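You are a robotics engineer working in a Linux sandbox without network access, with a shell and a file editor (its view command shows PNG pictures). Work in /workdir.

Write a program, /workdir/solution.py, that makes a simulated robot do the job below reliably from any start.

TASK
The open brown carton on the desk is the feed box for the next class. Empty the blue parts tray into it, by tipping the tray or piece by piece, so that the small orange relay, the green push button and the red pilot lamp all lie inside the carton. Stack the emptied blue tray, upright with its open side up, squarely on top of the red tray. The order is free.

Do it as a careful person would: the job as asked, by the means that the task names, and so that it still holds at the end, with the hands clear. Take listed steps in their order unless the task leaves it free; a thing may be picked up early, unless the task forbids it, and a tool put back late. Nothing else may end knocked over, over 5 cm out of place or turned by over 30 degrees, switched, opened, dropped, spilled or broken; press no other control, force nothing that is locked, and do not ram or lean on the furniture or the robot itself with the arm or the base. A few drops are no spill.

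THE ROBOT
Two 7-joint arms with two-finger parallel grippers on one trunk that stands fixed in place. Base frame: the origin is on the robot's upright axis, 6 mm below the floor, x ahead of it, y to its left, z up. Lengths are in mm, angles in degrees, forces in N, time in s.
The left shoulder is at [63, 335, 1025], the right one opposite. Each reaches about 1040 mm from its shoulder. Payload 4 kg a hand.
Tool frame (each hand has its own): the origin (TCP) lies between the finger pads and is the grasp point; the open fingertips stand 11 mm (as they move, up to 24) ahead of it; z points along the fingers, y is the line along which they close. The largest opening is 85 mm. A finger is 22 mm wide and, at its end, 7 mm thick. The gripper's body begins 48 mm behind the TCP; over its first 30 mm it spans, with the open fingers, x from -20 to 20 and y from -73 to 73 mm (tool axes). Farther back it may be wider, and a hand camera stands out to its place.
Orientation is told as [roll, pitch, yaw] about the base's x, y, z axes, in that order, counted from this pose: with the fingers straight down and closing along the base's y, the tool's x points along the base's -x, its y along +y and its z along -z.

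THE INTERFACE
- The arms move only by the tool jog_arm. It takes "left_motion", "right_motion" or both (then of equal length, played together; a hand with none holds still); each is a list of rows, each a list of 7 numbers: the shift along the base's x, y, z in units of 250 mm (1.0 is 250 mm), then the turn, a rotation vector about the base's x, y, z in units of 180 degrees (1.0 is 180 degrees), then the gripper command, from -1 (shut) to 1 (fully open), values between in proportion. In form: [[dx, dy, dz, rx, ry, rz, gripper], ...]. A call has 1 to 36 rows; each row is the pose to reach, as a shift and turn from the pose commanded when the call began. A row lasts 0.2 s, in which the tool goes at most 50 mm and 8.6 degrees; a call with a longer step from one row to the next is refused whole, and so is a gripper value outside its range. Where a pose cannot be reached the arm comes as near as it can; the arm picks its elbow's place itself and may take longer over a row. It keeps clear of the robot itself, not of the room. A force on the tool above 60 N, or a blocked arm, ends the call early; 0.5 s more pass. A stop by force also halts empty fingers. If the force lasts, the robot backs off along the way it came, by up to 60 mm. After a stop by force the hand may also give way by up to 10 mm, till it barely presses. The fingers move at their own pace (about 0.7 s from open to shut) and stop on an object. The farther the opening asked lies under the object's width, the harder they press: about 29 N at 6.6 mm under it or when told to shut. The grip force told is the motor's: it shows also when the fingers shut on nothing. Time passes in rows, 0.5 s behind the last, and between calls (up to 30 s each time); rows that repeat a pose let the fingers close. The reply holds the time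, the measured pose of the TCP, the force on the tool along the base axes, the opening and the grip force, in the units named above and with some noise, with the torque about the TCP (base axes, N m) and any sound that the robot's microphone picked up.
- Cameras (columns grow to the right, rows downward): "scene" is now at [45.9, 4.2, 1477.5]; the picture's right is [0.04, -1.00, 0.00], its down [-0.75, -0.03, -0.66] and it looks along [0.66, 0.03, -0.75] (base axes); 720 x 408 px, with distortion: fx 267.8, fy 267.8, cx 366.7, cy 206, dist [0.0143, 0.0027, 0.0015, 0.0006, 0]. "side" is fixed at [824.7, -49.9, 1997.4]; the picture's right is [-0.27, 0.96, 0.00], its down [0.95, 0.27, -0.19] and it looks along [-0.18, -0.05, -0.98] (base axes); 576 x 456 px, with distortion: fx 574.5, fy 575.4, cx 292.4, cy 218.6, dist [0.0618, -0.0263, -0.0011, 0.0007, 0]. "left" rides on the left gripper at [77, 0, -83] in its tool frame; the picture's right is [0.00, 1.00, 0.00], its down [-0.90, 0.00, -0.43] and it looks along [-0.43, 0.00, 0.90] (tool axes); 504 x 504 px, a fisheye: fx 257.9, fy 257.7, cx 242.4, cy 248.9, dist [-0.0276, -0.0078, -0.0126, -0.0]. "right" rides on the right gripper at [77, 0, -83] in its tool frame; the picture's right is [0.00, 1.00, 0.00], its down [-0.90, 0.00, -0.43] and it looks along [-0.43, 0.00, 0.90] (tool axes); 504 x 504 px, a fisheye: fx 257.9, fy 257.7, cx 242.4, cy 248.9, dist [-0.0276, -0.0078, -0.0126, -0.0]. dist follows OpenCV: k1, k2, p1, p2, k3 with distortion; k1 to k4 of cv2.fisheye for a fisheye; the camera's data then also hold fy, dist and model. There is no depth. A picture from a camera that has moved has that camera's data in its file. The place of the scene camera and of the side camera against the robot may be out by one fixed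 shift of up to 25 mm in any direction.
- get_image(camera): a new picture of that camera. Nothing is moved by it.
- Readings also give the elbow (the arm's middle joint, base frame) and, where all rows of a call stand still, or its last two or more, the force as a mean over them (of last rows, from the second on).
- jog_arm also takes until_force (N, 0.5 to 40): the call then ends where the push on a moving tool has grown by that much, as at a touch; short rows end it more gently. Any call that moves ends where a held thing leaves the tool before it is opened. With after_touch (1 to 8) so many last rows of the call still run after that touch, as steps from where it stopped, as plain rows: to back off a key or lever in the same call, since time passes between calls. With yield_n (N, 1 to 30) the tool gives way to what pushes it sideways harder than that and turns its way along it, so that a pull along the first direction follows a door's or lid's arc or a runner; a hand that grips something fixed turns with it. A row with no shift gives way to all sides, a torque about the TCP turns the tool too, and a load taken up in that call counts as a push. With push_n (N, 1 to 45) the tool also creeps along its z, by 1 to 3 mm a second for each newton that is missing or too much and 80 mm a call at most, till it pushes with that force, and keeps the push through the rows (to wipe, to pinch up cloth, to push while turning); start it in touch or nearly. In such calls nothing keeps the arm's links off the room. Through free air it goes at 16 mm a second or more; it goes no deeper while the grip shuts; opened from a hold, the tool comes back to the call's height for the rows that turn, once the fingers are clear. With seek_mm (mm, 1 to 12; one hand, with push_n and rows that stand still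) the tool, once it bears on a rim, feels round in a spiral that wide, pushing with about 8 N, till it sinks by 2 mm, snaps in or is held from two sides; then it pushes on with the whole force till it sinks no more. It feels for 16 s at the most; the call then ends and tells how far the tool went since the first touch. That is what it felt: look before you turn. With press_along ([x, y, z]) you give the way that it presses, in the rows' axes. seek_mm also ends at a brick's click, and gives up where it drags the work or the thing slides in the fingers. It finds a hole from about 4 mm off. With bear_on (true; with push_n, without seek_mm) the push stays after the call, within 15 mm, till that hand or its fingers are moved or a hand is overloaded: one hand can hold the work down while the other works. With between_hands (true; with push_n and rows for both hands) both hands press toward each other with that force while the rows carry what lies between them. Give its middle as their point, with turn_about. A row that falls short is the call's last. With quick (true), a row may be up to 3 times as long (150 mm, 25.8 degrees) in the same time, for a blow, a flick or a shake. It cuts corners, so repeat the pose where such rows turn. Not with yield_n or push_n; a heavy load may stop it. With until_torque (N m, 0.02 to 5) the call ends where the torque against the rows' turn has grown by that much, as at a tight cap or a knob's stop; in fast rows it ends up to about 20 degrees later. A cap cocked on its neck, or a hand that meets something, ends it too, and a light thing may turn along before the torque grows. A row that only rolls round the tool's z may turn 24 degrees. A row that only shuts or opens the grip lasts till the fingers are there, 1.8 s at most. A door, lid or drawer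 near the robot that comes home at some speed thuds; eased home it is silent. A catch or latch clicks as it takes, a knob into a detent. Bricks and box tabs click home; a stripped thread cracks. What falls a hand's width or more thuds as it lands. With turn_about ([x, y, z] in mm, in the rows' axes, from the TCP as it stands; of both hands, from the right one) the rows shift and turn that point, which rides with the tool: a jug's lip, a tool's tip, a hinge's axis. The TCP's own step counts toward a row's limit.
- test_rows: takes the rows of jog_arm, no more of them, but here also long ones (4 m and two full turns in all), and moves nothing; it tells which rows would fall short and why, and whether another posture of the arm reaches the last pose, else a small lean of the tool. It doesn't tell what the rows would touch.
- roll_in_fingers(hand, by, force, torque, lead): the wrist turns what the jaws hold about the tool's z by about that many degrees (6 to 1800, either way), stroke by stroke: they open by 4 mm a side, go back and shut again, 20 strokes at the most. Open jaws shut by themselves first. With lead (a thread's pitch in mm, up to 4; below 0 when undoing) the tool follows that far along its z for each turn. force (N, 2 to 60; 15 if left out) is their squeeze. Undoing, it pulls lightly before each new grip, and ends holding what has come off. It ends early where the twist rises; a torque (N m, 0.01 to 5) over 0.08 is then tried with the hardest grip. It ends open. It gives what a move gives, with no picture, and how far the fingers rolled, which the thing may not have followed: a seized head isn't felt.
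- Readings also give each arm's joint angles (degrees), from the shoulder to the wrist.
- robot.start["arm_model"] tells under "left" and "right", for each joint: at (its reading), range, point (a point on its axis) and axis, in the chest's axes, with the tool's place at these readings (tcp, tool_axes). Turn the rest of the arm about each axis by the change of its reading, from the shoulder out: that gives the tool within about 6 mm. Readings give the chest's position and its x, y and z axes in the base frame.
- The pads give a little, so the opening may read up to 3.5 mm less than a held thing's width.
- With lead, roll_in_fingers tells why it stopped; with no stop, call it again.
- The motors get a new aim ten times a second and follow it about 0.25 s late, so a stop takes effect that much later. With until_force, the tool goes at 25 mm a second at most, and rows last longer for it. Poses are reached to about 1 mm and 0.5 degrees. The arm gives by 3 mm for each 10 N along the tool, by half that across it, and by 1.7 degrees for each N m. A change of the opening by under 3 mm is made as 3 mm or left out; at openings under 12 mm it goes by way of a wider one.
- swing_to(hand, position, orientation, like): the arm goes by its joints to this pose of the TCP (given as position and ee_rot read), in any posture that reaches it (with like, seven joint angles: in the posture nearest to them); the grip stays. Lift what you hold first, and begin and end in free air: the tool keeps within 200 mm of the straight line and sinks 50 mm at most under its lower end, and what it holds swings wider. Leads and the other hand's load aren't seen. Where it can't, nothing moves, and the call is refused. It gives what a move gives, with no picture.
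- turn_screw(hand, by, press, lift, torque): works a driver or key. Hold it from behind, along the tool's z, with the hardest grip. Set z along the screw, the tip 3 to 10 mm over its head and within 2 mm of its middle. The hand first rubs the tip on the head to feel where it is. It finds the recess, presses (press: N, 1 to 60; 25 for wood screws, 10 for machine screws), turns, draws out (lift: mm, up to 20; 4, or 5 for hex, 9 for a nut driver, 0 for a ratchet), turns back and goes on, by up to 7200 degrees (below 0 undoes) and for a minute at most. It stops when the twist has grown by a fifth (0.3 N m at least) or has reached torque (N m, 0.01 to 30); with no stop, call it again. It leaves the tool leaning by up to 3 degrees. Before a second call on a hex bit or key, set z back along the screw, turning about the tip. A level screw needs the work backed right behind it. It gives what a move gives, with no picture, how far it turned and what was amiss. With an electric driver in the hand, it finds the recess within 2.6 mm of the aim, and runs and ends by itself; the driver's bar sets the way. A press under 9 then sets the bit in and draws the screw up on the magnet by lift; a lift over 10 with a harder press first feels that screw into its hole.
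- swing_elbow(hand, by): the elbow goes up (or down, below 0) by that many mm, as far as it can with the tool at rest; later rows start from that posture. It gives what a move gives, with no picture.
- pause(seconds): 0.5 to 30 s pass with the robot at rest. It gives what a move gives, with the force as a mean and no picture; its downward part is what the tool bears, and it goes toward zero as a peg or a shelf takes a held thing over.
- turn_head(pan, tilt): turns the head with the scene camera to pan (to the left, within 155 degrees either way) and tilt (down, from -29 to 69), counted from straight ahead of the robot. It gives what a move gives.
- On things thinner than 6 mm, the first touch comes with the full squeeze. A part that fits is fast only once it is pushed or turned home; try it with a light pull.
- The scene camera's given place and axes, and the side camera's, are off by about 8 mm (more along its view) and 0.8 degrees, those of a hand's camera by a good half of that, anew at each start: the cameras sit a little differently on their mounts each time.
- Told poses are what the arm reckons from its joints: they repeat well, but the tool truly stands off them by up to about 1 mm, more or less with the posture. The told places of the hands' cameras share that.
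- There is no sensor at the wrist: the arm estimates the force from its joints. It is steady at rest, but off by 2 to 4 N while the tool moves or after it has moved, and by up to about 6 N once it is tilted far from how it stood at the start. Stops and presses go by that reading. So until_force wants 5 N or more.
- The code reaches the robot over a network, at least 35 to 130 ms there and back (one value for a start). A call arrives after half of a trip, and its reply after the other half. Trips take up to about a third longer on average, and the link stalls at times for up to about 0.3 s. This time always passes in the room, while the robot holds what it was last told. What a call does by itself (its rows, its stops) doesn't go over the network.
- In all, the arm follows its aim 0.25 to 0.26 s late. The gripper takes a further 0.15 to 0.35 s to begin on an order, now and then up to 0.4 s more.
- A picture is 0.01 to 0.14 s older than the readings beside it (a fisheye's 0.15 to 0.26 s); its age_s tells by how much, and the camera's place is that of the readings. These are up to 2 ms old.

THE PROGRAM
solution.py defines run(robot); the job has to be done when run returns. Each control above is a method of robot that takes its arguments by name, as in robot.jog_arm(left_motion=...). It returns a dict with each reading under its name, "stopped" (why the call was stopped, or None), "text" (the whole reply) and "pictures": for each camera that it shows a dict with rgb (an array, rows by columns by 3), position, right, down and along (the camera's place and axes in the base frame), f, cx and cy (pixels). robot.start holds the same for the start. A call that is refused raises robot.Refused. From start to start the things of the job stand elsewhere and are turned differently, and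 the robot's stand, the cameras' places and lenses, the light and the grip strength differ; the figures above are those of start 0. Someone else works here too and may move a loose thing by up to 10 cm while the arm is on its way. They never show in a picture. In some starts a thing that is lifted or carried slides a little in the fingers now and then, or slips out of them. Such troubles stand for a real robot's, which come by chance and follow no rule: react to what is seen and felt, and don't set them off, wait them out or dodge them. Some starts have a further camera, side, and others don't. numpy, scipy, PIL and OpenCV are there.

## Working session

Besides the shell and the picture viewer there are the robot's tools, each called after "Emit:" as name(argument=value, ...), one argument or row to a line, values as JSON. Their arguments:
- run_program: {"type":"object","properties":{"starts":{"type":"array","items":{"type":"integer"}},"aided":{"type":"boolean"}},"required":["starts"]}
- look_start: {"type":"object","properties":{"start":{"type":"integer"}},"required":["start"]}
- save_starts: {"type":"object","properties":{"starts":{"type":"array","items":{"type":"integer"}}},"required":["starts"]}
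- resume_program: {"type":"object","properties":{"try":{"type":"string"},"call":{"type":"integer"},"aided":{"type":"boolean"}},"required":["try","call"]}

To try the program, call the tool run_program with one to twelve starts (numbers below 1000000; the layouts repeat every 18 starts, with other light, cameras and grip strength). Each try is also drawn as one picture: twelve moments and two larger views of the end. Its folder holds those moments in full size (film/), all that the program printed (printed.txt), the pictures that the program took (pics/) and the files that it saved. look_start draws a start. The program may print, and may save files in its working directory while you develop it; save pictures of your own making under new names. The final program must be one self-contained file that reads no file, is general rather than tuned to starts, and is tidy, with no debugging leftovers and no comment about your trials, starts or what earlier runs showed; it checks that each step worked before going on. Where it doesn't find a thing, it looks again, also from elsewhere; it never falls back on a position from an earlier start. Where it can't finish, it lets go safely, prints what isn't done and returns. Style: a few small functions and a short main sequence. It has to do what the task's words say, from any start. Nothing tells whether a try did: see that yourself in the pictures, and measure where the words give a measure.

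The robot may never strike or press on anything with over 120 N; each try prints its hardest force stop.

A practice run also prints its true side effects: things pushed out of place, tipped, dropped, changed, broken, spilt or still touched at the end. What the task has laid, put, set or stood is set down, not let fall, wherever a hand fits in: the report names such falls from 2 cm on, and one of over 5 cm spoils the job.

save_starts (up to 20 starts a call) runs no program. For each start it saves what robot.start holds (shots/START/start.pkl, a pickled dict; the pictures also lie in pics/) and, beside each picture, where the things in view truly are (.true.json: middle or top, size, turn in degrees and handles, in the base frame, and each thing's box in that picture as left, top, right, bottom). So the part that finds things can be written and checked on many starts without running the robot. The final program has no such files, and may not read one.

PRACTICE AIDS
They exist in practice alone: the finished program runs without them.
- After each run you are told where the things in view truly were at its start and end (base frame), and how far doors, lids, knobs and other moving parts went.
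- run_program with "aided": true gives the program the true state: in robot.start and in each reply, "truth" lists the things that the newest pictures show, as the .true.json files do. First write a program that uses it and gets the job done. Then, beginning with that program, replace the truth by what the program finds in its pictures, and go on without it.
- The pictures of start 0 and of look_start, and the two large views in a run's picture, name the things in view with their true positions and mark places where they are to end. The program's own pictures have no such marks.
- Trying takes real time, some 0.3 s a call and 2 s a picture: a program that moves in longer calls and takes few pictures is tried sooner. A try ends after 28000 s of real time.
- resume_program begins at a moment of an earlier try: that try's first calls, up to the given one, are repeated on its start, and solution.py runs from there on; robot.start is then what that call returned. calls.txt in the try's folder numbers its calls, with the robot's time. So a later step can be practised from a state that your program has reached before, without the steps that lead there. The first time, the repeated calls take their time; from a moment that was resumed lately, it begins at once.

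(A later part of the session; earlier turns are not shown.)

```bash
cd /workdir/dev; sed -n 800,1250p sol.py; cat tail.py
```

```text
    bench.other(hand).park()
    if (approach(bench, hand, tool, opening) and not has_gone(bench, found)
            and (hand.feel(tool) or apart(hand.tool, tool) < 6)):
        hand.grip(0)
        if not hand.holds(THINNEST_PART):
            hand.grip(opening)
    hand.withdraw(bench)
    return hand.holds(THINNEST_PART)


def way_to_room(bench, found):
    """Shifts that lead a part step by step away from walls, other parts and the desk's edge."""
    points = around(bench, found)
    points = points[abs(points[:, 2] - found.place[2]) < 30]

    def room(shift):
        place = found.place + shift
        return min(norm((points - place)[:, :2], axis=1).min(),
                   DESK_DEPTH + apply(inv(bench.console), place)[0])

    shifts = [np.zeros(3)]
    while len(shifts) < 12 and room(shifts[-1]) < 78:
        shifts.append(max((shifts[-1] + 10 * rot("z", way)[:, 0] for way in range(0, 360, 15)), key=room))
    return shifts


def drag(bench, found, hand, tool, opening):
    """With the fingertips on top of it, draw a part to where there is room to pinch it."""
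    shifts = way_to_room(bench, found)
    bench.other(hand).park()
    if (approach(bench, hand, tool, opening) and not has_gone(bench, found)
            and hand.feel(shifted(tool, 30 * UP)) and not hand.feel(shifted(tool, -14 * UP), step=2)):
        hand.move(*[shifted(hand.tool, shift) for shift in shifts], step=5.1,
                  push_n=6, press_along=[0, 0, -1])
    hand.withdraw(bench)


@lru_cache(None)
def deepest(yaw, lean, toward):
    """In the carton's frame, the lowest pose to which a hand so turned gets between the flaps."""
    margin, tools = 10, []
    for x, y in product(range(-30, 61, 15), range(10, 51, 4)):
        tool = pose((x, y, CARTON[2]), aim(yaw, lean, toward))
        beside, ahead = hand_gaps(tool, 50, surface("carton"))
        tools.append(backed(tool, margin - ahead[beside < margin].min(initial=90)))
    return min(tools, key=lambda tool: tool[2, 3])


def plan_release(bench, hand):
    carton, tools = bench.boxes["carton"], []
    for angles in product((90, 255, 270, 285), range(8, 57, 8), range(0, 360, 15)):
        if hand.slack(carton @ pose((0, 25, CARTON[2]), aim(*angles))) > -30:
            tool = carton @ deepest(*angles)
            if hand.slack(tool, backed_to(tool, bench.desk + TRAVEL_HEIGHT)) > 0:
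                tools.append(tool)
    tips = [apply(tool, (0, 0, 24))[2] - bench.desk for tool in tools]
    return tools[np.argmin(tips)] if tools and min(tips) < CARTON[2] + 25 else None


def stow(bench, hand):
    """Lower the held part into the carton as far as the hand fits, and let it go there."""
    for _ in range(4):
        tool = plan_release(bench, hand)
        if tool is None or not hand.holds(THINNEST_PART):
            break
        stages = ((hand.move, backed_to(tool, bench.desk + TRAVEL_HEIGHT)),
                  (hand.feel, backed_to(tool, bench.desk + 190)), (hand.feel, tool))
        inside = all(go(stage) and bench.look(hand) < MOVED and "carton" in bench.seen
                     and hand.holds(THINNEST_PART) for go, stage in stages)
        if inside:
            hand.grip(max(50, hand.read("opening") + 12))
        hand.move(backed_to(hand.tool, bench.desk + TRAVEL_HEIGHT))
        if inside:
            return True
        bench.look(hand)
    return False


def move_part(bench, found, tries):
    """Try once to get a part into the carton; tell whether it was let go inside."""
    points = around(bench, found)
    carriers = [hand for hand in bench.hands if plan_release(bench, hand) is not None]
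    pinch = best_way(bench, carriers, pinches(found), points)
    if not pinch or tries % 4 == 3:
        press = tries and best_way(bench, bench.hands, presses(found), points)
        if press:
            drag(bench, found, *press)
        return False
    hand, tool, opening = pinch
    try:
        return pick(bench, found, *pinch) and stow(bench, hand)
    finally:
        if hand.holds(THINNEST_PART):
            way = hand.rise(bench, backed(tool, STAND_OFF))[::-1]
            hand.move(way[0])
            hand.feel(*way, tool)
            hand.grip(opening)
            hand.withdraw(bench)


def gather(bench, places):
    """Move the parts that show at these places into the carton; give back one that will not go."""
    tries = Counter()
    while (found := find_part(bench, places(bench), tries)) and tries[found.part] < TRIES:
        if move_part(bench, found, tries[found.part]) and bench.missing:
            bench.missing.remove(found.part if found.part in bench.missing else bench.missing[0])
        tries[found.part] += 1
    return found


def empty_tray(bench):
    left = gather(bench, tray_places)
    if left and left.ground == "blue tray":
        raise Unfinished(f"the {left.part} cannot be got out of the blue tray")


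def fetch_strays(bench):
    """Search for parts that got lost on the way: on the desk, and then in the carton itself."""
    gather(bench, desk_places)
    for spot in ((0, 45), (-70, 80), (70, 120)):
        if bench.missing:
            inside = {found.part for found in look_down(bench, apply(bench.boxes["carton"], (*spot, 0)))
                      if found.ground == "carton"}
            bench.missing = [part for part in bench.missing if part not in inside]


# ---------------------------------------------------------------- tray

def wall_grips(opposite=None):
    """In the tray's frame, poses that pinch the middle of a wall, leaning along it."""
    for wall, flip, lean in product(range(4), (90, -90), range(-27, 46, 9)):
        rim = pose(turn=rot("z", 90 * wall)) @ pose((TRAY[wall % 2] - WALL / 2, 0, TRAY[2]))
        if opposite is None or rim[:2, 3] @ unit(opposite[:2, 3]) < -60:
            yield backed(rim @ pose(turn=aim(flip, lean, flip + 180)), -12)


def stack_poses(bench):
    return [bench.boxes["red tray"] @ pose(TRAY[2] * UP, rot("z", turn)) for turn in (0, 180)]


def handover_pose(bench, hand, grip):
    """Over the desk between the arms, with the held wall on the holder's side."""
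    place = np.array([640, 0, bench.desk + CARRY_HEIGHT])
    return pose(place + bench.off_console(place, 250), rot("z", 90 * hand.sign - bearing(grip[:3, 3])))


def lifted(bench, tray, goal):
    """A tray's pose, high enough to be carried to a goal."""
    near = norm((tray - goal)[:2, 3]) < 40 and tray[:3, 0] @ goal[:3, 0] > 0.95
    height = min(goal[2, 3] + 80 if near else np.inf, bench.desk + CARRY_HEIGHT)
    return shifted(tray, (height - tray[2, 3]) * UP)


def carry_route(bench, hand, grip, start, goal):
    """Tool poses that lift the tray, turn it well away from the panel and bring it over a goal."""
    high = lifted(bench, start, goal)
    over = shifted(goal, (high - goal)[2, 3] * UP)
    gap = 200 * (norm((high - over)[:2]) > 40)
    clear = [pose(tray[:3, 3] + bench.off_console(tray[:3, 3], gap), rot("z", bearing(tray[:3, 0])))
             for tray in (high, over)]
    stops = [start, high, *clear, over]
    return [tool for a, b in zip(stops, stops[1:])
            for tool in hand.path(a @ grip, b @ grip, inv(grip)[:3, 3], step=25, turn_step=5)]


def rate_carry(bench, hand, grip, start, goal):
    """How roomy and easy it is to take the tray to a goal with this grip; 0 if it cannot be."""
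    least_slack, least_gap = (0, 6) if hand.load is None else (-RESERVE, 2)
    if hand.slack(start @ grip, goal @ grip) < least_slack:
        return 0
    route, points = carry_route(bench, hand, grip, start, goal), bench.obstacles("carton")
    gap = min(clearance(tray @ grip, WALL_OPENING, points) for tray in (start, goal))
    slack = hand.slack(*route, goal @ grip)
    if gap < least_gap or slack < least_slack:
        return 0
    return 100 + 2 * gap + 0.4 * min(slack, 50) - 0.2 * len(route)


def rate_stacking(bench, hand, grip, start):
    return max(rate_carry(bench, hand, grip, start, goal) for goal in stack_poses(bench))


def rate_handover(bench, hand, grip, start):
    middle = handover_pose(bench, hand, grip)
    rate = rate_carry(bench, hand, grip, start, middle)
    return rate and rate + max(rate_stacking(bench, bench.other(hand), second, middle)
                               for second in wall_grips(grip))


def plan_grip(bench, hands, grips):
    """The best hand and grip for stacking or, failing that, for handing the tray over."""
    choices = list(product(hands, grips))
    for rate in (rate_stacking, rate_handover):
        rates = [rate(bench, hand, grip, bench.boxes["blue tray"]) for hand, grip in choices]
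        if max(rates) > 0:
            return choices[np.argmax(rates)]
    raise Unfinished("no hand gets at the blue tray")


def take_tray(bench, hand, grip):
    """Pinch the tray's wall, unless something has moved on the way."""
    if (approach(bench, hand, bench.boxes["blue tray"] @ grip, WALL_OPENING)
            and hand.feel(bench.boxes["blue tray"] @ grip) and bench.look(hand) < MOVED):
        hand.grip(0)
        if hand.holds(WALL / 2) and not hand.holds(3 * WALL):
            hand.load = inv(hand.tool) @ bench.boxes["blue tray"]
            return True
        hand.grip(WALL_OPENING)
    hand.withdraw(bench)
    return False


def release_tray(bench, hand):
    bench.boxes["blue tray"] = hand.tool @ hand.load
    hand.grip(WALL_OPENING)
    hand.load = None
    hand.withdraw(bench)


def watch_tray(bench, hand, *watchers):
    """Look again while the tray is held; tell whether it still is and nothing else has moved."""
    before = dict(bench.boxes)
    bench.boxes["blue tray"] = hand.tool @ hand.load
    bench.look(hand, *watchers)
    hand.load = inv(hand.tool) @ bench.boxes["blue tray"]
    return hand.holds(WALL / 2) and all(apart(before[name], bench.boxes[name]) < MOVED
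                                   for name in ("red tray", "carton"))


def stand_by(bench, watcher, goal, wrist):
    """Bring the free hand to where it sees the goal from the side, clear of the other's wrist."""
    y = watcher.sign * (300 + max(watcher.sign * wrist[1], watcher.sign * goal[1, 3]))
    for x, lean in product((500, 540, 580, 620), (45, 38)):
        place = np.array([x, y, bench.desk + TRAVEL_HEIGHT])
        toward = bearing(goal[:3, 3] - place)
        tool = watcher.drawn_in(pose(place, aim(toward + 180, lean, toward)))
        if watcher.slack(*watcher.path(watcher.tool, tool)) > 15:
            watcher.travel(tool)
            return


def set_on_red(bench, hand, goal):
    """Come down in stages, lining the trays up anew at each; let go once the rim bears it."""
    def over(height):
        seat = max(stack_poses(bench), key=lambda seat: seat[:3, 0] @ goal[:3, 0])
        return hand.drawn_in(shifted(seat, height * UP) @ inv(hand.load))

    watcher = bench.other(hand)
    stand_by(bench, watcher, goal, backed(over(0), WRIST)[:3, 3])
    if (watch_tray(bench, hand, watcher)
            and all(hand.feel(over(height)) and watch_tray(bench, hand, watcher)
                    for height in (80, 22, 10))):
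        hand.feel(over(8))
        hand.feel(over(-9), step=2)
        if -6 < (hand.tool - over(0))[2, 3] < 7:
            release_tray(bench, hand)
            bench.look(hand, watcher)
    watcher.park()


def carry(bench, hand, goal):
    """Lift the held tray, check on it and bring it over a goal; tell whether it got there."""
    def route():
        return carry_route(bench, hand, inv(hand.load), hand.tool @ hand.load, goal)

    lift = hand.path(hand.tool, lifted(bench, hand.tool @ hand.load, goal) @ inv(hand.load), step=25)
    return (hand.follow([hand.drawn_in(tool) for tool in lift]) and watch_tray(bench, hand)
            and hand.follow([hand.drawn_in(tool) for tool in route()]))


def pass_tray_on(bench, hand):
    """Take the held tray to the red one or, where this hand cannot, give it to the other."""
    grip, tray = inv(hand.load), hand.tool @ hand.load
    rates = [rate_carry(bench, hand, grip, tray, goal) for goal in stack_poses(bench)]
    goal, middle = stack_poses(bench)[np.argmax(rates)], handover_pose(bench, hand, grip)
    if max(rates):
        if carry(bench, hand, goal):
            set_on_red(bench, hand, goal)
    elif (rate_carry(bench, hand, grip, tray, middle) and carry(bench, hand, middle)
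          and watch_tray(bench, hand)
          and take_tray(bench, *plan_grip(bench, [bench.other(hand)], wall_grips(grip)))):
        release_tray(bench, hand)
        hand.park()


def sight_trays(bench):
    """Look for both trays with the head and, failing that, from over each box."""
    places = [box[:3, 3] for box in bench.boxes.values()]
    bench.park()
    bench.look()
    while unseen := {"blue tray", "red tray"} - bench.seen:
        if not places:
            raise Unfinished("cannot find the " + " or the ".join(unseen))
        look_down(bench, places.pop())
    bench.park()


def stacked(bench):
    return ({"blue tray", "red tray"} <= bench.seen
            and min(apart(seat, bench.boxes["blue tray"]) for seat in stack_poses(bench)) < 8)


def put_back(bench, hand, home):
    """Set the tray down where it was taken, if it is still in the fingers, and open them."""
    goal = max([home, *stack_poses(bench)],
               key=lambda goal: min(-RESERVE, hand.slack(goal @ inv(hand.load))))
    for _ in range(3):
        if not hand.holds(WALL / 2) or carry(bench, hand, goal):
            break
    if hand.holds(WALL / 2):
        hand.feel(shifted(hand.tool, ((goal - hand.tool @ hand.load)[2, 3] - 8) * UP))
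    release_tray(bench, hand)


def stack_tray(bench):
    for tries_left in range(TRIES, -1, -1):
        sight_trays(bench)
        if stacked(bench):
            return
        home = bench.boxes["blue tray"]
        if tries_left and take_tray(bench, *plan_grip(bench, bench.hands, wall_grips())):
            try:
                for _ in range(7):
                    if bench.holder and bench.holder.holds(WALL / 2):
                        pass_tray_on(bench, bench.holder)
            finally:
                if bench.holder:
                    put_back(bench, bench.holder, home)
    raise Unfinished("the blue tray does not come to sit squarely on the red one")


# ---------------------------------------------------------------- the job

def report(bench):
    undone = [f"the {part} is not known to be in the carton" for part in bench.missing]
    if not stacked(bench):
        undone.append("the blue tray is not stacked on the red one")
    print("Not done: " + "; ".join(undone) if undone else
          "Done: the three parts are in the carton and the blue tray is stacked on the red one")


def run(robot):
    bench = Bench(robot)
    try:
        survey(bench)
        empty_tray(bench)
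        fetch_strays(bench)
        stack_tray(bench)
        fetch_strays(bench)  # the tray no longer hides or hems in a lost part
        bench.park()
    except (Unfinished, robot.Refused) as trouble:
        print(f"Stopped: {trouble}")
        for hand in bench.hands:
            hand.withdraw(bench)
            hand.feel(hand.rest)
    report(bench)


# ================= development logging =================
import pickle as _pk, time as _tm, traceback as _tb, sys as _sys
_log=open('log.txt','w'); _S={'n':0,'truth':{}, 'calls':0}
def _p(*a): print(*a,file=_log,flush=True)
def _fmt(T):
    e=Rotation.from_matrix(T[:3,:3]).as_euler('xyz',degrees=True)
    return '(%.1f %.1f %.1f|%.1f %.1f %.1f)'%(*T[:3,3],*e)
def _s(v):
    if isinstance(v,Sighting): return 'S(%s %s %s %s %.0f)'%(v.part,v.ground,v.place[:2].round(1),np.round(v.sizes),v.angle)
    if isinstance(v,np.ndarray):
        if v.shape==(4,4): return _fmt(v if v[2,2]>0 else v@pose(turn=FINGERS_DOWN))
        if v.ndim==2 and len(v)>4: return ''
        return str(np.round(v,1))
    if isinstance(v,Hand): return v.side
    if isinstance(v,(Counter,)) or hasattr(v,'__next__') or isinstance(v,list) and len(v)>4: return ''
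    if isinstance(v,(Bench,)): return ''
    if isinstance(v,View): return 'v%d'%v.n
    if isinstance(v,(tuple,list)): return '' if v and isinstance(v[-1],Hand) else '['+' '.join(map(_s,v))+']'
    if isinstance(v,(float,np.floating)): return '%.2f'%v
    return str(v)
class _Robot:
    def __init__(s,r): s.r=r; s.start=r.start; s.Refused=r.Refused
    def __getattr__(s,name):
        def call(**k):
            L=getattr(s.r,name)(**k); _S['calls']+=1
            if name=='get_image':
                _S['n']+=1; _pk.dump(dict(L,last=_S.get('last')),open('v%03d.pkl'%_S['n'],'wb'))
                for t in L.get('truth',[]):
                    if t['name'] in('relay','spare button','pilot lamp','open carton','parts tray'):
                        key=(t['name'],*t['centre'],t.get('yaw'),t.get('tilt'))
                        if key not in _S['truth']: _S['truth'][key]=1; _p('      TRUE',*key)
            if name in('jog_arm','swing_elbow','swing_to'):
                _S['last']=L
                h=k.get('hand') or ('left' if 'left_motion' in k else 'right')
                who=[f.name for f in _tb.extract_stack() if f.name not in('call','follow','_ifollow','move','travel','w','<genexpr>')][-2:]
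                _p('   #%d t%.0f'%(_S['calls'],L['clock']),h[0].upper(),'/'.join(who) if name=='jog_arm' else 'ELBOW' if name=='swing_elbow' else 'SWING',L[h+'_position'],'o',L[h+'_opening'],'q',[round(x) for x in L[h+'_joint angles']],*(['STOP',L['stopped'][:110],L[h+'_ft_force']] if L['stopped'] else []),*['NOTE %s: %s'%(a,b) for a,b in L.items() if '_' not in a and 'allow' not in a and a not in('stopped','text','clock','pictures','chest position','chest axes','head pan, tilt','truth')])
            return L
        return call
def _wrap(owner,name,after=None):
    f=owner[name] if isinstance(owner,dict) else getattr(owner,name)
    def w(*a,**k):
        t=_tm.process_time(); r=f(*a,**k)
        if after: after(r,*a)
        else: _p(name,*filter(None,map(_s,a)),'->',_s(r),'%.0fs'%(_tm.process_time()-t))
        return r
    if isinstance(owner,dict): owner[name]=w
    else: setattr(owner,name,w)
def _boxes(r,b,*a):
    vs=getattr(b,'views',[]); out=[]
    for n,T in b.boxes.items():
        o=b.outlines(n,vs) if vs else []
        e=misfit(n,T,o) if o else np.zeros(1)
        out.append('%s%s %d/%.2f/%.2f'%(n[0],_fmt(T),len(e),np.mean(abs(e)<2),np.mean(e>4)))
    _p('  look',_s(vs),_s(r),*sorted(out))
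_wrap(View,'__init__',lambda r,v,*a:setattr(v,'n',_S['n']))
_wrap(Bench,'look',_boxes); _wrap(globals(),'glance',_boxes)
_wrap(Bench,'calibrate',lambda r,b,*a:(_boxes(r,b),_p('  mounts',*[_fmt(m) for m in b.mounts.values()])))
_wrap(Bench,'find_console',lambda r,b,*a:_p('  console',_fmt(b.console),'%.0f'%norm(b.console[:2,3])))
for _n in 'survey find_part best_way has_gone drag pick plan_release stow plan_grip take_tray set_on_red stacked drag_part'.split():
    if _n in globals(): _wrap(globals(),_n)
_run=run
def run(robot):
    _run(_Robot(robot))
    _p('cpu',_tm.process_time())
```

```bash
cd /workdir/runs; head -70 019_start146/log.txt | cut -c1-330
```

```text
   #1 t6 L park/park [480.2, 560.0, 1129.7] o 85.2 q [111, -21, 128, 74, 13, 83, 20]
   #2 t7 L ELBOW [480.2, 559.9, 1130.1] o 85.2 q [121, -18, 146, 74, 6, 82, 26] NOTE left hand out of reach, approached as far as the arm can: row 1
   #3 t13 R park/park [479.7, -560.5, 1130.1] o 85.2 q [-4, 18, 41, 74, -19, 85, 44]
   #4 t15 R ELBOW [479.6, -560.4, 1130.3] o 85.2 q [-18, 16, 20, 73, -12, 83, 38] NOTE right hand out of reach, approached as far as the arm can: row 1
  look [] None b(634.3 359.7 815.5|0.0 -0.0 95.0) 1/1.00/0.00 c(687.8 47.2 807.8|-0.0 0.0 -109.9) 1/1.00/0.00 r(704.2 -311.6 808.8|0.0 -0.0 -22.1) 1/1.00/0.00
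   #9 t22 L survey/gaze [531.6, 368.6, 1100.3] o 85.2 q [137, -25, 124, 76, 21, 84, 84]
   #10 t24 L ELBOW [531.7, 368.7, 1100.6] o 85.2 q [160, -18, 163, 75, 5, 82, 98] NOTE left hand out of reach, approached as far as the arm can: row 1
   #12 t31 L survey/gaze [470.6, 218.8, 1100.9] o 85.2 q [135, 23, 136, 124, -34, 30, -65]
   #13 t33 L ELBOW [470.7, 218.7, 1101.0] o 85.2 q [153, 17, 145, 124, -13, 25, -86] NOTE left hand out of reach, approached as far as the arm can: row 1
   #15 t37 L survey/gaze [572.9, 287.1, 1100.4] o 85.2 q [146, -12, 136, 92, 12, 55, -8]
   #16 t38 L ELBOW [572.8, 287.1, 1100.5] o 85.2 q [146, -12, 136, 92, 12, 55, -8] NOTE left hand out of reach, approached as far as the arm can: row 1
   #18 t41 L survey/park [480.3, 560.7, 1129.5] o 85.2 q [120, -18, 144, 74, 6, 82, 26]
   #19 t42 L ELBOW [480.3, 560.6, 1129.5] o 85.2 q [120, -18, 144, 74, 6, 82, 26] NOTE left hand out of reach, approached as far as the arm can: row 1
   #20 t46 R survey/gaze [591.8, -317.9, 1099.8] o 85.2 q [-2, 27, -4, 61, 1, 86, 97]
   #22 t52 R survey/gaze [518.8, -174.7, 1101.6] o 85.2 q [26, -2, 0, 116, 27, 25, -126]
   #24 t57 R survey/gaze [626.7, -234.6, 1100.3] o 85.2 q [4, 18, -7, 80, 3, 57, -2]
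   #26 t60 R survey/park [479.6, -559.5, 1130.4] o 85.2 q [-29, 16, 5, 73, -7, 83, 34]
  look [] None b(649.3 354.8 809.0|-0.0 -0.0 95.0) 1/1.00/0.00 c(696.5 40.7 809.0|-0.0 0.0 -109.8) 1/1.00/0.00 r(714.5 -317.4 809.0|0.0 -0.0 -22.1) 1/1.00/0.00
  mounts (-0.7 -8.4 10.4|-0.1 0.5 -0.2) (-0.7 0.8 1.4|-0.4 0.3 -0.3) (3.6 5.3 -1.4|-0.0 0.2 0.1)
  console (910.2 83.6 809.0|0.0 0.0 5.2) 914
survey -> None 8s
   #28 t69 L look_down/gaze [605.5, 352.5, 1074.2] o 85.2 q [148, -21, 141, 84, 17, 60, -11]
   #29 t70 L ELBOW [605.5, 352.9, 1074.7] o 85.2 q [166, -18, 169, 83, 3, 59, 0] NOTE left hand out of reach, approached as far as the arm can: row 1
  look [v10 v11] 0.81 b(649.4 355.5 809.0|-0.0 0.0 95.1) 342/0.99/0.00 c(696.2 40.6 809.0|0.0 0.0 -109.8) 355/0.99/0.00 r(714.5 -317.4 809.0|0.0 -0.0 -22.1) 223/1.00/0.00
   #32 t72 L look_down/gaze [598.9, 422.2, 1073.6] o 85.2 q [153, -19, 160, 83, 8, 59, -3]
  look [v12 v13] 0.33 b(649.5 355.5 809.0|-0.0 0.0 95.1) 331/0.99/0.00 c(696.3 40.4 809.0|0.0 0.0 -109.8) 335/0.99/0.00 r(714.5 -317.4 809.0|0.0 -0.0 -22.1) 221/1.00/0.00
find_part -> S(lamp blue tray [642.5 424.9] [32. 32.] 10) 1s
plan_release left -> (741.7 56.0 912.8|-0.0 16.0 160.2) 6s
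plan_release right -> (727.4 34.7 913.4|-11.5 11.2 159.1) 1s
best_way -> [left (642.5 424.9 854.0|0.0 0.0 70.0) 52.18] 1s
   #35 t86 L pick/approach [642.3, 424.6, 1073.9] o 52.5 q [152, -47, 126, 42, 38, 102, 104]
   #36 t88 L ELBOW [642.3, 424.5, 1074.2] o 52.5 q [162, -42, 161, 42, 12, 98, 116] NOTE left hand out of reach, approached as far as the arm can: row 1
  look [v14 v15] 0.71 b(649.2 354.9 809.0|-0.0 -0.0 95.1) 346/0.99/0.00 c(696.2 41.0 809.0|-0.0 -0.0 -109.7) 358/1.00/0.00 r(714.5 -317.4 809.0|0.0 -0.0 -22.1) 217/1.00/0.00
   #39 t96 L approach/feel [643.0, 425.2, 909.1] o 52.5 q [152, -49, 144, 66, 28, 73, 104]
  look [v16 v17] 2.19 b(648.2 355.1 809.0|-0.0 0.0 95.5) 211/0.99/0.00 c(696.2 41.0 809.0|-0.0 -0.0 -109.7) 221/1.00/0.00 r(714.5 -317.4 809.0|0.0 -0.0 -22.1) 221/1.00/0.00
has_gone S(lamp blue tray [642.5 424.9] [32. 32.] 10) -> False 0s
   #42 t100 L pick/feel [642.3, 424.8, 853.9] o 52.5 q [152, -52, 145, 71, 30, 66, 102]
   #43 t102 L pick/grip [642.3, 424.8, 854.0] o 28.5 q [152, -52, 145, 71, 30, 66, 102]
   #44 t105 L pick/withdraw [641.9, 425.0, 1073.8] o 28.5 q [156, -44, 141, 42, 26, 100, 109]
pick S(lamp blue tray [642.5 424.9] [32. 32.] 10) left (642.5 424.9 854.0|0.0 0.0 70.0) 52.18 -> True 1s
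plan_release left -> (741.7 56.6 912.8|0.0 16.0 160.3) 0s
   #45 t109 L move_part/stow [691.5, 117.2, 1073.3] o 28.5 q [176, -57, 94, 44, 69, 97, -10] NOTE left hand out of reach, approached as far as the arm can: row 13 (row 13: joint 1 at its end (1 is at the shoulder); short by 21.0 mm and 5.0 degrees)
   #46 t110 L move_part/stow [690.4, 117.0, 1074.6] o 28.5 q [175, -57, 94, 44, 68, 97, -10]
  look [v18 v19] 2.45 b(649.6 354.8 809.0|0.0 -0.0 95.1) 316/0.98/0.00 c(696.9 40.3 809.0|-0.0 0.0 -110.0) 395/0.96/0.00 r(714.6 -317.5 809.0|0.0 -0.0 -22.1) 295/1.00/0.00
plan_release left -> (742.4 55.7 912.8|-0.0 16.0 160.0) 0s
   #49 t112 L move_part/stow [690.7, 116.3, 1074.4] o 28.5 q [176, -57, 94, 44, 68, 97, -11] NOTE left hand out of reach, approached as far as the arm can: row 1 (row 1: joint 1 at its end (1 is at the shoulder); short by 22.0 mm and 5.0 degrees)
   #50 t113 L move_part/stow [690.6, 116.2, 1074.5] o 28.5 q [176, -57, 94, 44, 68, 97, -11]
  look [v20 v21] 0.32 b(649.6 354.8 809.0|-0.0 -0.0 95.1) 313/0.98/0.00 c(696.8 40.5 809.0|-0.0 0.0 -109.9) 401/0.97/0.00 r(714.6 -317.3 809.0|0.0 -0.0 -22.1) 299/1.00/0.00
plan_release left -> (742.3 55.9 912.8|-0.0 16.0 160.1) 0s
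   #53 t114 L move_part/stow [690.3, 115.0, 1074.3] o 28.5 q [175, -57, 94, 44, 68, 97, -12] NOTE left hand out of reach, approached as far as the arm can: row 1 (row 1: joint 1 at its end (1 is at the shoulder); short by 22.0 mm and 5.0 degrees)
   #54 t116 L move_part/stow [690.3, 115.1, 1074.3] o 28.5 q [175, -57, 94, 44, 68, 97, -12]
  look [v22 v23] 0.15 b(649.6 354.9 809.0|0.0 -0.0 95.1) 308/0.99/0.00 c(696.7 40.5 809.0|-0.0 0.0 -109.9) 399/0.97/0.00 r(714.6 -317.3 809.0|0.0 -0.0 -22.1) 302/1.00/0.00
plan_release left -> (742.2 55.9 912.8|-0.0 16.0 160.1) 0s
   #57 t117 L move_part/stow [690.5, 114.1, 1074.5] o 28.5 q [176, -57, 94, 44, 68, 97, -12] NOTE left hand out of reach, approached as far as the arm can: row 1 (row 1: joint 1 at its end (1 is at the shoulder); short by 21.0 mm and 5.0 degrees)
   #58 t118 L move_part/stow [690.4, 114.1, 1074.4] o 28.5 q [176, -57, 94, 44, 68, 97, -12]
  look [v24 v25] 0.55 b(649.6 355.0 809.0|0.0 -0.0 95.2) 309/0.99/0.00 c(696.6 40.7 809.0|-0.0 0.0 -109.9) 389/0.97/0.00 r(714.7 -317.1 809.0|0.0 -0.0 -22.0) 303/1.00/0.00
stow left -> False 1s
   #61 t122 L gather/move_part [642.8, 424.9, 1073.4] o 28.5 q [148, -58, 90, 42, 67, 113, 94]
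   #62 t130 L move_part/feel [642.8, 425.0, 908.8] o 28.5 q [140, -67, 96, 67, 67, 94, 84]
   #63 t134 L move_part/feel [642.7, 424.7, 853.9] o 28.5 q [139, -71, 98, 71, 70, 89, 81]
   #64 t136 L move_part/grip [642.7, 424.8, 853.9] o 52.0 q [139, -71, 98, 71, 70, 89, 81]
   #65 t139 L move_part/withdraw [642.1, 424.8, 1074.7] o 52.0 q [148, -56, 94, 42, 64, 112, 96]
   #66 t143 L look_down/gaze [606.0, 353.0, 1073.3] o 84.8 q [131, -36, 101, 84, 45, 71, -33]
   #67 t145 L ELBOW [606.1, 353.0, 1073.8] o 84.8 q [146, -22, 138, 84, 18, 60, -12] NOTE left hand out of reach, approached as far as the arm can: row 1
  look [v26 v27] 0.63 b(649.4 355.4 809.0|-0.0 -0.0 95.2) 339/0.99/0.00 c(696.1 40.7 809.0|0.0 0.0 -109.8) 359/0.98/0.00 r(714.7 -317.1 809.0|0.0 -0.0 -22.0) 222/1.00/0.00
find_part -> S(button blue tray [649.  355.3] [27. 35.] 3) 0s
plan_release left -> (741.6 56.2 912.8|-0.0 16.0 160.2) 0s
plan_release right -> (727.3 35.0 913.4|-11.5 11.2 159.1) 0s
best_way -> [left (649.0 355.3 838.0|0.0 0.0 92.9) 48] 0s
   #70 t150 L pick/approach [649.3, 355.5, 1073.5] o 48.0 q [158, -48, 124, 43, 38, 102, 74]
```

```bash
cd /workdir/runs; grep -n "relay" 019_start117/log.txt | head -5 | cut -c1-250; n=$(grep -n "pick S(relay" 019_start117/log.txt | head -1 | cut -d: -f1); sed -n "$((n-16)),$((n+26))p" 019_start117/log.txt | cut -c1-330
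```

```text
76:find_part -> S(relay blue tray [745.4 193.9] [38. 32.] 86) 1s
84:has_gone S(relay blue tray [745.4 193.9] [38. 32.] 86) -> False 0s
88:pick S(relay blue tray [745.4 193.9] [38. 32.] 86) left (745.5 195.5 837.3|0.0 9.0 85.7) 52.01 -> True 1s
131:find_part -> S(relay blue tray [745.4 194.1] [38. 33.] 86) 1s
139:has_gone S(relay blue tray [745.4 194.1] [38. 33.] 86) -> False 0s
   #75 t165 L look_down/gaze [706.8, 286.0, 1073.0] o 84.8 q [5, 33, 3, 60, -2, 67, 1]
  look [v36 v37] 0.70 b(751.2 284.3 808.2|-0.0 -0.0 86.2) 236/0.99/0.00 c(691.3 -32.0 808.2|-0.0 0.0 -96.3) 263/0.99/0.00 r(704.8 -424.4 808.2|0.0 0.0 70.6) 203/0.90/0.00
   #78 t167 L look_down/gaze [703.0, 201.7, 1072.6] o 84.8 q [11, 34, 1, 58, -1, 68, 0]
  look [v38 v39] 0.34 b(751.4 284.3 808.2|-0.0 -0.0 86.2) 277/0.99/0.00 c(691.2 -32.0 808.2|-0.0 0.0 -96.2) 284/1.00/0.00 r(704.9 -424.2 808.2|-0.0 0.0 70.5) 256/0.92/0.00
find_part -> S(relay blue tray [745.4 193.9] [38. 32.] 86) 1s
plan_release left -> (731.7 -6.2 912.0|-0.0 16.0 173.8) 0s
plan_release right -> (731.7 -6.2 912.0|-0.0 16.0 173.8) 0s
best_way -> [left (745.5 195.5 837.3|0.0 9.0 85.7) 52.01] 0s
   #81 t172 L pick/approach [686.7, 215.3, 1073.4] o 51.9 q [4, 54, -16, 17, 4, 109, 83]
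  look [v40 v41] 2.17 b(751.4 284.0 808.2|-0.0 -0.0 86.3) 271/1.00/0.00 c(692.0 -32.3 808.2|-0.0 0.0 -96.7) 323/0.96/0.00 r(704.9 -424.2 808.2|-0.0 0.0 70.5) 196/0.92/0.00
   #84 t181 L approach/feel [746.3, 204.5, 892.0] o 51.9 q [4, 65, -15, 26, 4, 88, 84]
  look [v42 v43] 1.65 b(751.9 283.4 808.2|-0.0 0.0 86.2) 192/0.93/0.00 c(691.4 -32.2 808.2|-0.0 -0.0 -96.3) 254/0.99/0.00 r(704.9 -424.2 808.2|-0.0 0.0 70.5) 201/0.91/0.00
has_gone S(relay blue tray [745.4 193.9] [38. 32.] 86) -> False 0s
   #87 t185 L pick/feel [745.5, 195.7, 837.4] o 51.9 q [3, 67, -15, 34, 5, 80, 84]
   #88 t187 L pick/grip [745.5, 195.8, 837.5] o 27.2 q [3, 67, -15, 33, 5, 80, 85]
   #89 t190 L pick/withdraw [687.5, 214.8, 1072.8] o 27.2 q [4, 54, -15, 18, 3, 108, 83]
pick S(relay blue tray [745.4 193.9] [38. 32.] 86) left (745.5 195.5 837.3|0.0 9.0 85.7) 52.01 -> True 1s
plan_release left -> (731.9 -6.5 912.0|0.0 16.0 173.7) 0s
   #90 t194 L move_part/stow [685.9, -1.4, 1073.2] o 27.2 q [32, 50, 3, 26, 4, 89, -23]
  look [v44 v45] 1.09 b(751.5 283.8 808.2|0.0 -0.0 86.4) 374/0.89/0.00 c(691.3 -31.5 808.2|-0.0 0.0 -96.1) 258/0.96/0.00 r(705.2 -424.0 808.2|0.0 0.0 70.5) 302/0.95/0.00
   #93 t199 L stow/feel [706.9, -3.6, 999.0] o 27.2 q [30, 53, 3, 34, 4, 79, -23]
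  look [v46 v47] 0.75 b(751.3 283.7 808.2|0.0 -0.0 86.3) 304/0.84/0.00 c(690.9 -31.7 808.2|-0.0 0.0 -96.2) 253/0.98/0.00 r(704.9 -424.3 808.2|0.0 -0.0 70.7) 287/0.95/0.00
   #96 t204 L stow/feel [728.9, -6.0, 928.3] o 27.2 q [30, 58, 3, 37, 4, 71, -23] STOP stopped in row 18 (left hand): the force on the tool changed by as much as was asked; the commanded pose now l [0.9, 0.6, -0.9] NOTE stopped in row 18 (left hand): the force on the tool changed by as much as was asked; the commanded pose now l
   #98 t207 L move_part/stow [685.9, -1.1, 1073.1] o 27.2 q [31, 50, 3, 26, 4, 89, -23]
  look [v48 v49] 1.77 b(751.3 283.6 808.2|0.0 0.0 86.4) 376/0.89/0.00 c(692.4 -31.7 808.2|0.0 0.0 -96.4) 240/0.95/0.00 r(705.3 -424.1 808.2|0.0 0.0 70.6) 303/0.96/0.00
plan_release left -> (733.0 -6.0 912.0|-0.0 16.0 173.6) 0s
   #101 t209 L move_part/stow [687.0, -1.1, 1073.1] o 27.2 q [31, 51, 3, 25, 4, 90, -23]
  look [v50 v51] 0.81 b(751.5 283.9 808.2|0.0 -0.0 86.4) 376/0.88/0.00 c(692.6 -31.8 808.2|-0.0 0.0 -96.6) 269/0.97/0.00 r(705.4 -424.1 808.2|0.0 0.0 70.6) 301/0.95/0.00
   #104 t214 L stow/feel [708.3, -3.2, 998.4] o 27.2 q [31, 53, 3, 34, 4, 78, -23]
  look [v52 v53] 0.66 b(751.3 283.7 808.2|0.0 -0.0 86.3) 303/0.83/0.00 c(692.4 -31.9 808.2|-0.0 0.0 -96.4) 240/0.98/0.00 r(705.0 -424.3 808.2|0.0 -0.0 70.6) 289/0.94/0.00
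   #107 t218 L stow/feel [731.7, -5.5, 921.7] o 26.7 q [30, 58, 3, 37, 4, 70, -23] STOP stopped in row 19 (left hand): the force on the tool changed by as much as was asked; the commanded pose now l [0.9, 0.4, 1.3] NOTE stopped in row 19 (left hand): the force on the tool changed by as much as was asked; the commanded pose now l
   #109 t221 L move_part/stow [687.5, -0.6, 1073.1] o 26.7 q [31, 50, 3, 25, 4, 89, -22]
  look [v54 v55] 0.51 b(751.3 283.6 808.2|0.0 0.0 86.3) 376/0.88/0.00 c(692.6 -31.7 808.2|0.0 0.0 -96.4) 266/0.95/0.00 r(705.2 -423.9 808.2|0.0 0.0 70.6) 300/0.95/0.00
plan_release left -> (733.2 -6.1 912.0|-0.0 16.0 173.6) 0s
   #112 t223 L move_part/stow [687.6, -0.6, 1072.9] o 26.7 q [31, 50, 3, 25, 4, 89, -22]
  look [v56 v57] 0.19 b(751.3 283.6 808.2|0.0 0.0 86.3) 373/0.89/0.00 c(692.6 -31.8 808.2|0.0 0.0 -96.4) 271/0.96/0.00 r(705.3 -424.1 808.2|0.0 0.0 70.6) 299/0.95/0.00
   #115 t228 L stow/feel [709.2, -3.6, 998.6] o 26.7 q [31, 53, 3, 33, 4, 79, -23]
  look [v58 v59] 0.53 b(751.2 283.6 808.2|0.0 -0.0 86.3) 304/0.84/0.00 c(692.4 -32.0 808.2|-0.0 0.0 -96.4) 240/0.97/0.00 r(704.9 -424.2 808.2|0.0 -0.0 70.7) 292/0.95/0.00
   #118 t233 L stow/feel [732.3, -6.3, 921.5] o 26.7 q [30, 58, 3, 37, 4, 70, -23] STOP stopped in row 19 (left hand): the force on the tool changed by as much as was asked; the commanded pose now l [0.0, 0.4, 0.0] NOTE stopped in row 19 (left hand): the force on the tool changed by as much as was asked; the commanded pose now l
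   #120 t236 L move_part/stow [688.1, -1.7, 1072.9] o 26.7 q [31, 51, 3, 24, 4, 90, -22]
  look [v60 v61] 0.53 b(751.1 283.5 808.2|0.0 0.0 86.3) 379/0.89/0.00 c(692.5 -31.7 808.2|0.0 0.0 -96.3) 259/0.95/0.00 r(705.2 -424.0 808.2|0.0 0.0 70.6) 304/0.96/0.00
plan_release left -> (733.1 -6.0 912.0|-0.0 16.0 173.7) 0s
   #123 t238 L move_part/stow [687.6, -0.6, 1073.3] o 26.7 q [31, 51, 3, 25, 4, 90, -22]
```

```bash
cd /workdir/dev; cat lib.py | head -60; cat crop.py; cat ovz.py; ls ../runs/019_start117 | head -20; ls ../runs/019_start117/film
```

```text
import sys,pickle,glob,os
sys.path.insert(0,'/workdir/dev')
import numpy as np, cv2
import sol
from sol import *
class Fake:
    def __init__(s): s.L=None; s.start={}
    def get_image(s,camera): return s.L
CAM=pose((77,0,-83),Rotation.from_matrix(np.array([[0,1,0],[-.9,0,-.43],[-.43,0,.9]]).T).as_matrix())
def fakehand(cam,L):
    if cam=='scene': return None
    r=Fake(); r.start=L.get('last')
    if r.start is None:
        p=L['pictures'][cam]; T=pose(p['position'],np.array([p[a] for a in('right','down','along')]).T)@inv(CAM)
        r.start={cam+'_position':T[:3,3],cam+'_ee_rot':Rotation.from_matrix(T[:3,:3]@FINGERS_DOWN).as_euler('xyz',degrees=True),cam+'_opening':48}
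    return Hand(r,cam)
def view(b,run,n):
    L=pickle.load(open(f'{run}/v{n:03d}.pkl','rb')); b.robot.L=L
    cam=list(L['pictures'])[0]; v=View(b,fakehand(cam,L)); v.L=L; v.raw=L['pictures'][cam]['rgb']; v.n=n; return v
def rundir(n): return glob.glob(f'/workdir/runs/{int(n):03d}_*')[0]
def fmt(T):
    e=Rotation.from_matrix(T[:3,:3]).as_euler('xyz',degrees=True)
    return '(%.1f %.1f %.1f|%.2f %.2f %.2f)'%(*T[:3,3],*e)
def sheet(ims,cols,path='/workdir/pics/e1.png',scale=1):
    h=max(i.shape[0] for i in ims); w=max(i.shape[1] for i in ims)
    rows=-(-len(ims)//cols); S=np.zeros((rows*h,cols*w,3),np.uint8)
    for k,i in enumerate(ims): S[k//cols*h:k//cols*h+i.shape[0],k%cols*w:k%cols*w+i.shape[1]]=i
    if scale!=1: S=cv2.resize(S,None,fx=scale,fy=scale,interpolation=cv2.INTER_AREA if scale<1 else cv2.INTER_CUBIC)
    cv2.imwrite(path,S[...,::-1])
# crop.py cols  run:n:x,y,z ...
import sys
args=sys.argv[1:]
from lib import *
ims=[]
for a in args[1:]:
    r,n,p=a.split(':'); b=Bench(Fake()); v=view(b,'/workdir/runs/'+r,int(n)); p=np.array(eval(p),float)
    c=v.pixels(p)[0]; rad=int(float(os.environ.get('R',90))*v.focal/v.distance(p)); W=int(os.environ.get('W',300))
    im=cv2.resize(cv2.getRectSubPix(v.raw,(2*rad,2*rad),tuple(c)),(W,W),interpolation=cv2.INTER_CUBIC); cv2.putText(im,n,(5,22),0,0.7,(255,255,0),2); ims.append(im)
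sheet(ims,int(args[0]))
# zoomed overlay: ovz.py rundir cols box n...
import sys
box=sys.argv.pop(3)
from ov import *
name={x[0]:x for x in BOXES}[box]; ims=[]; W=int(os.environ.get('W',480))
for n in map(int,sys.argv[3:]):
    state(n); v=view(b,run,n); T=b.boxes[name]
    if os.environ.get('POSE'): T=P(os.environ['POSE'])
    px=v.pixels(apply(T,corners(BOXES[name]))); c=(px.min(0)+px.max(0))/2; rad=np.ptp(px,axis=0).max()*0.7; k=W/(2*rad)
    M=np.array([[k,0,W/2-k*c[0]],[0,k,W/2-k*c[1]]]); im=cv2.warpAffine(v.raw,M,(W,W),flags=cv2.INTER_CUBIC)
    for _,r in b.outlines(name,[v]):
        e=misfit(name,T,[(v,r)])
        for p,x in zip(v.pixels(apply(v.frame,r*100)),e): cv2.circle(im,(M@np.r_[p,1]).round().astype(int),1,(0,255,0) if abs(x)<2 else (255,0,255) if x>0 else (255,255,0),-1)
    for p in px: cv2.circle(im,(M@np.r_[p,1]).round().astype(int),3,(0,0,0),-1)
    cv2.putText(im,str(n),(5,22),0,0.7,(255,255,0),2); ims.append(im)
sheet(ims,cols)
calls.txt
film
film.png
log.txt
pics
printed.txt
solution.py
v001.pkl
v002.pkl
v003.pkl
v004.pkl
v005.pkl
v006.pkl
v007.pkl
v008.pkl
v009.pkl
v010.pkl
v011.pkl
v012.pkl
v013.pkl
00_0s.png
01_623s.png
02_807s.png
03_927s.png
04_975s.png
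05_1041s.png
06_1080s.png
07_1110s.png
08_1131s.png
09_1146s.png
10_1178s.png
11_1198s.png
```

```bash
cd /workdir/dev; R=130 W=500 python crop.py 3 019_start117:39:700,-20,860 019_start117:45:700,-20,860 019_start117:47:720,-10,860 019_start117:49:700,-20,860 019_start117:53:720,-10,860 019_start117:46:700,-20,900; grep -n "stow/feel\|stow/grip" ../runs/019_start117/log.txt | cut -c1-110 | awk 'NR<12 || NR>55'
```

```text
40:   #44 t108 L stow/feel [706.1, -4.0, 998.6] o 28.8 q [32, 53, 6, 34, 2, 78, -22]
42:   #47 t113 L stow/feel [731.4, -5.9, 912.0] o 28.8 q [30, 58, 5, 38, 1, 69, -22]
44:   #50 t116 L stow/grip [731.4, -5.9, 912.1] o 50.0 q [30, 58, 5, 38, 1, 69, -22]
65:   #67 t152 L stow/feel [707.2, -3.9, 998.2] o 30.0 q [31, 53, 5, 34, 2, 78, -23]
67:   #70 t158 L stow/feel [732.6, -6.0, 911.9] o 30.0 q [30, 59, 5, 38, 2, 69, -22]
69:   #73 t160 L stow/grip [732.6, -6.0, 912.0] o 50.0 q [30, 59, 5, 38, 2, 69, -22]
92:   #93 t199 L stow/feel [706.9, -3.6, 999.0] o 27.2 q [30, 53, 3, 34, 4, 79, -23]
94:   #96 t204 L stow/feel [728.9, -6.0, 928.3] o 27.2 q [30, 58, 3, 37, 4, 71, -23] STOP stopped in row 18 (l
100:   #104 t214 L stow/feel [708.3, -3.2, 998.4] o 27.2 q [31, 53, 3, 34, 4, 78, -23]
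102:   #107 t218 L stow/feel [731.7, -5.5, 921.7] o 26.7 q [30, 58, 3, 37, 4, 70, -23] STOP stopped in row 19 
108:   #115 t228 L stow/feel [709.2, -3.6, 998.6] o 26.7 q [31, 53, 3, 33, 4, 79, -23]
462:   #516 t950 L stow/feel [758.8, -12.3, 925.7] o 26.7 q [23, 57, -20, 44, 30, 59, 147] STOP stopped in row
468:   #524 t960 L stow/feel [723.3, -7.5, 998.5] o 26.7 q [23, 50, -22, 46, 29, 66, 147]
470:   #527 t965 L stow/feel [758.9, -12.7, 925.9] o 26.7 q [23, 58, -20, 43, 30, 60, 147] STOP stopped in row
476:   #535 t975 L stow/feel [722.7, -7.2, 998.3] o 26.7 q [23, 49, -22, 47, 29, 65, 147]
478:   #538 t980 L stow/feel [759.1, -12.5, 925.6] o 26.7 q [23, 58, -20, 43, 31, 60, 147] STOP stopped in row
484:   #546 t990 L stow/feel [722.9, -7.2, 999.0] o 26.7 q [23, 50, -22, 46, 29, 66, 147]
486:   #549 t995 L stow/feel [757.8, -12.7, 932.7] o 26.7 q [23, 57, -21, 43, 30, 61, 147] STOP stopped in row
515:   #578 t1060 L stow/feel [723.3, -7.2, 998.0] o 26.7 q [23, 50, -21, 46, 29, 66, 147]
517:   #581 t1065 L stow/feel [759.7, -12.4, 923.4] o 26.7 q [23, 58, -20, 43, 30, 60, 147]
519:   #584 t1068 L stow/grip [759.6, -12.2, 923.3] o 50.0 q [23, 58, -20, 43, 30, 60, 147]
```

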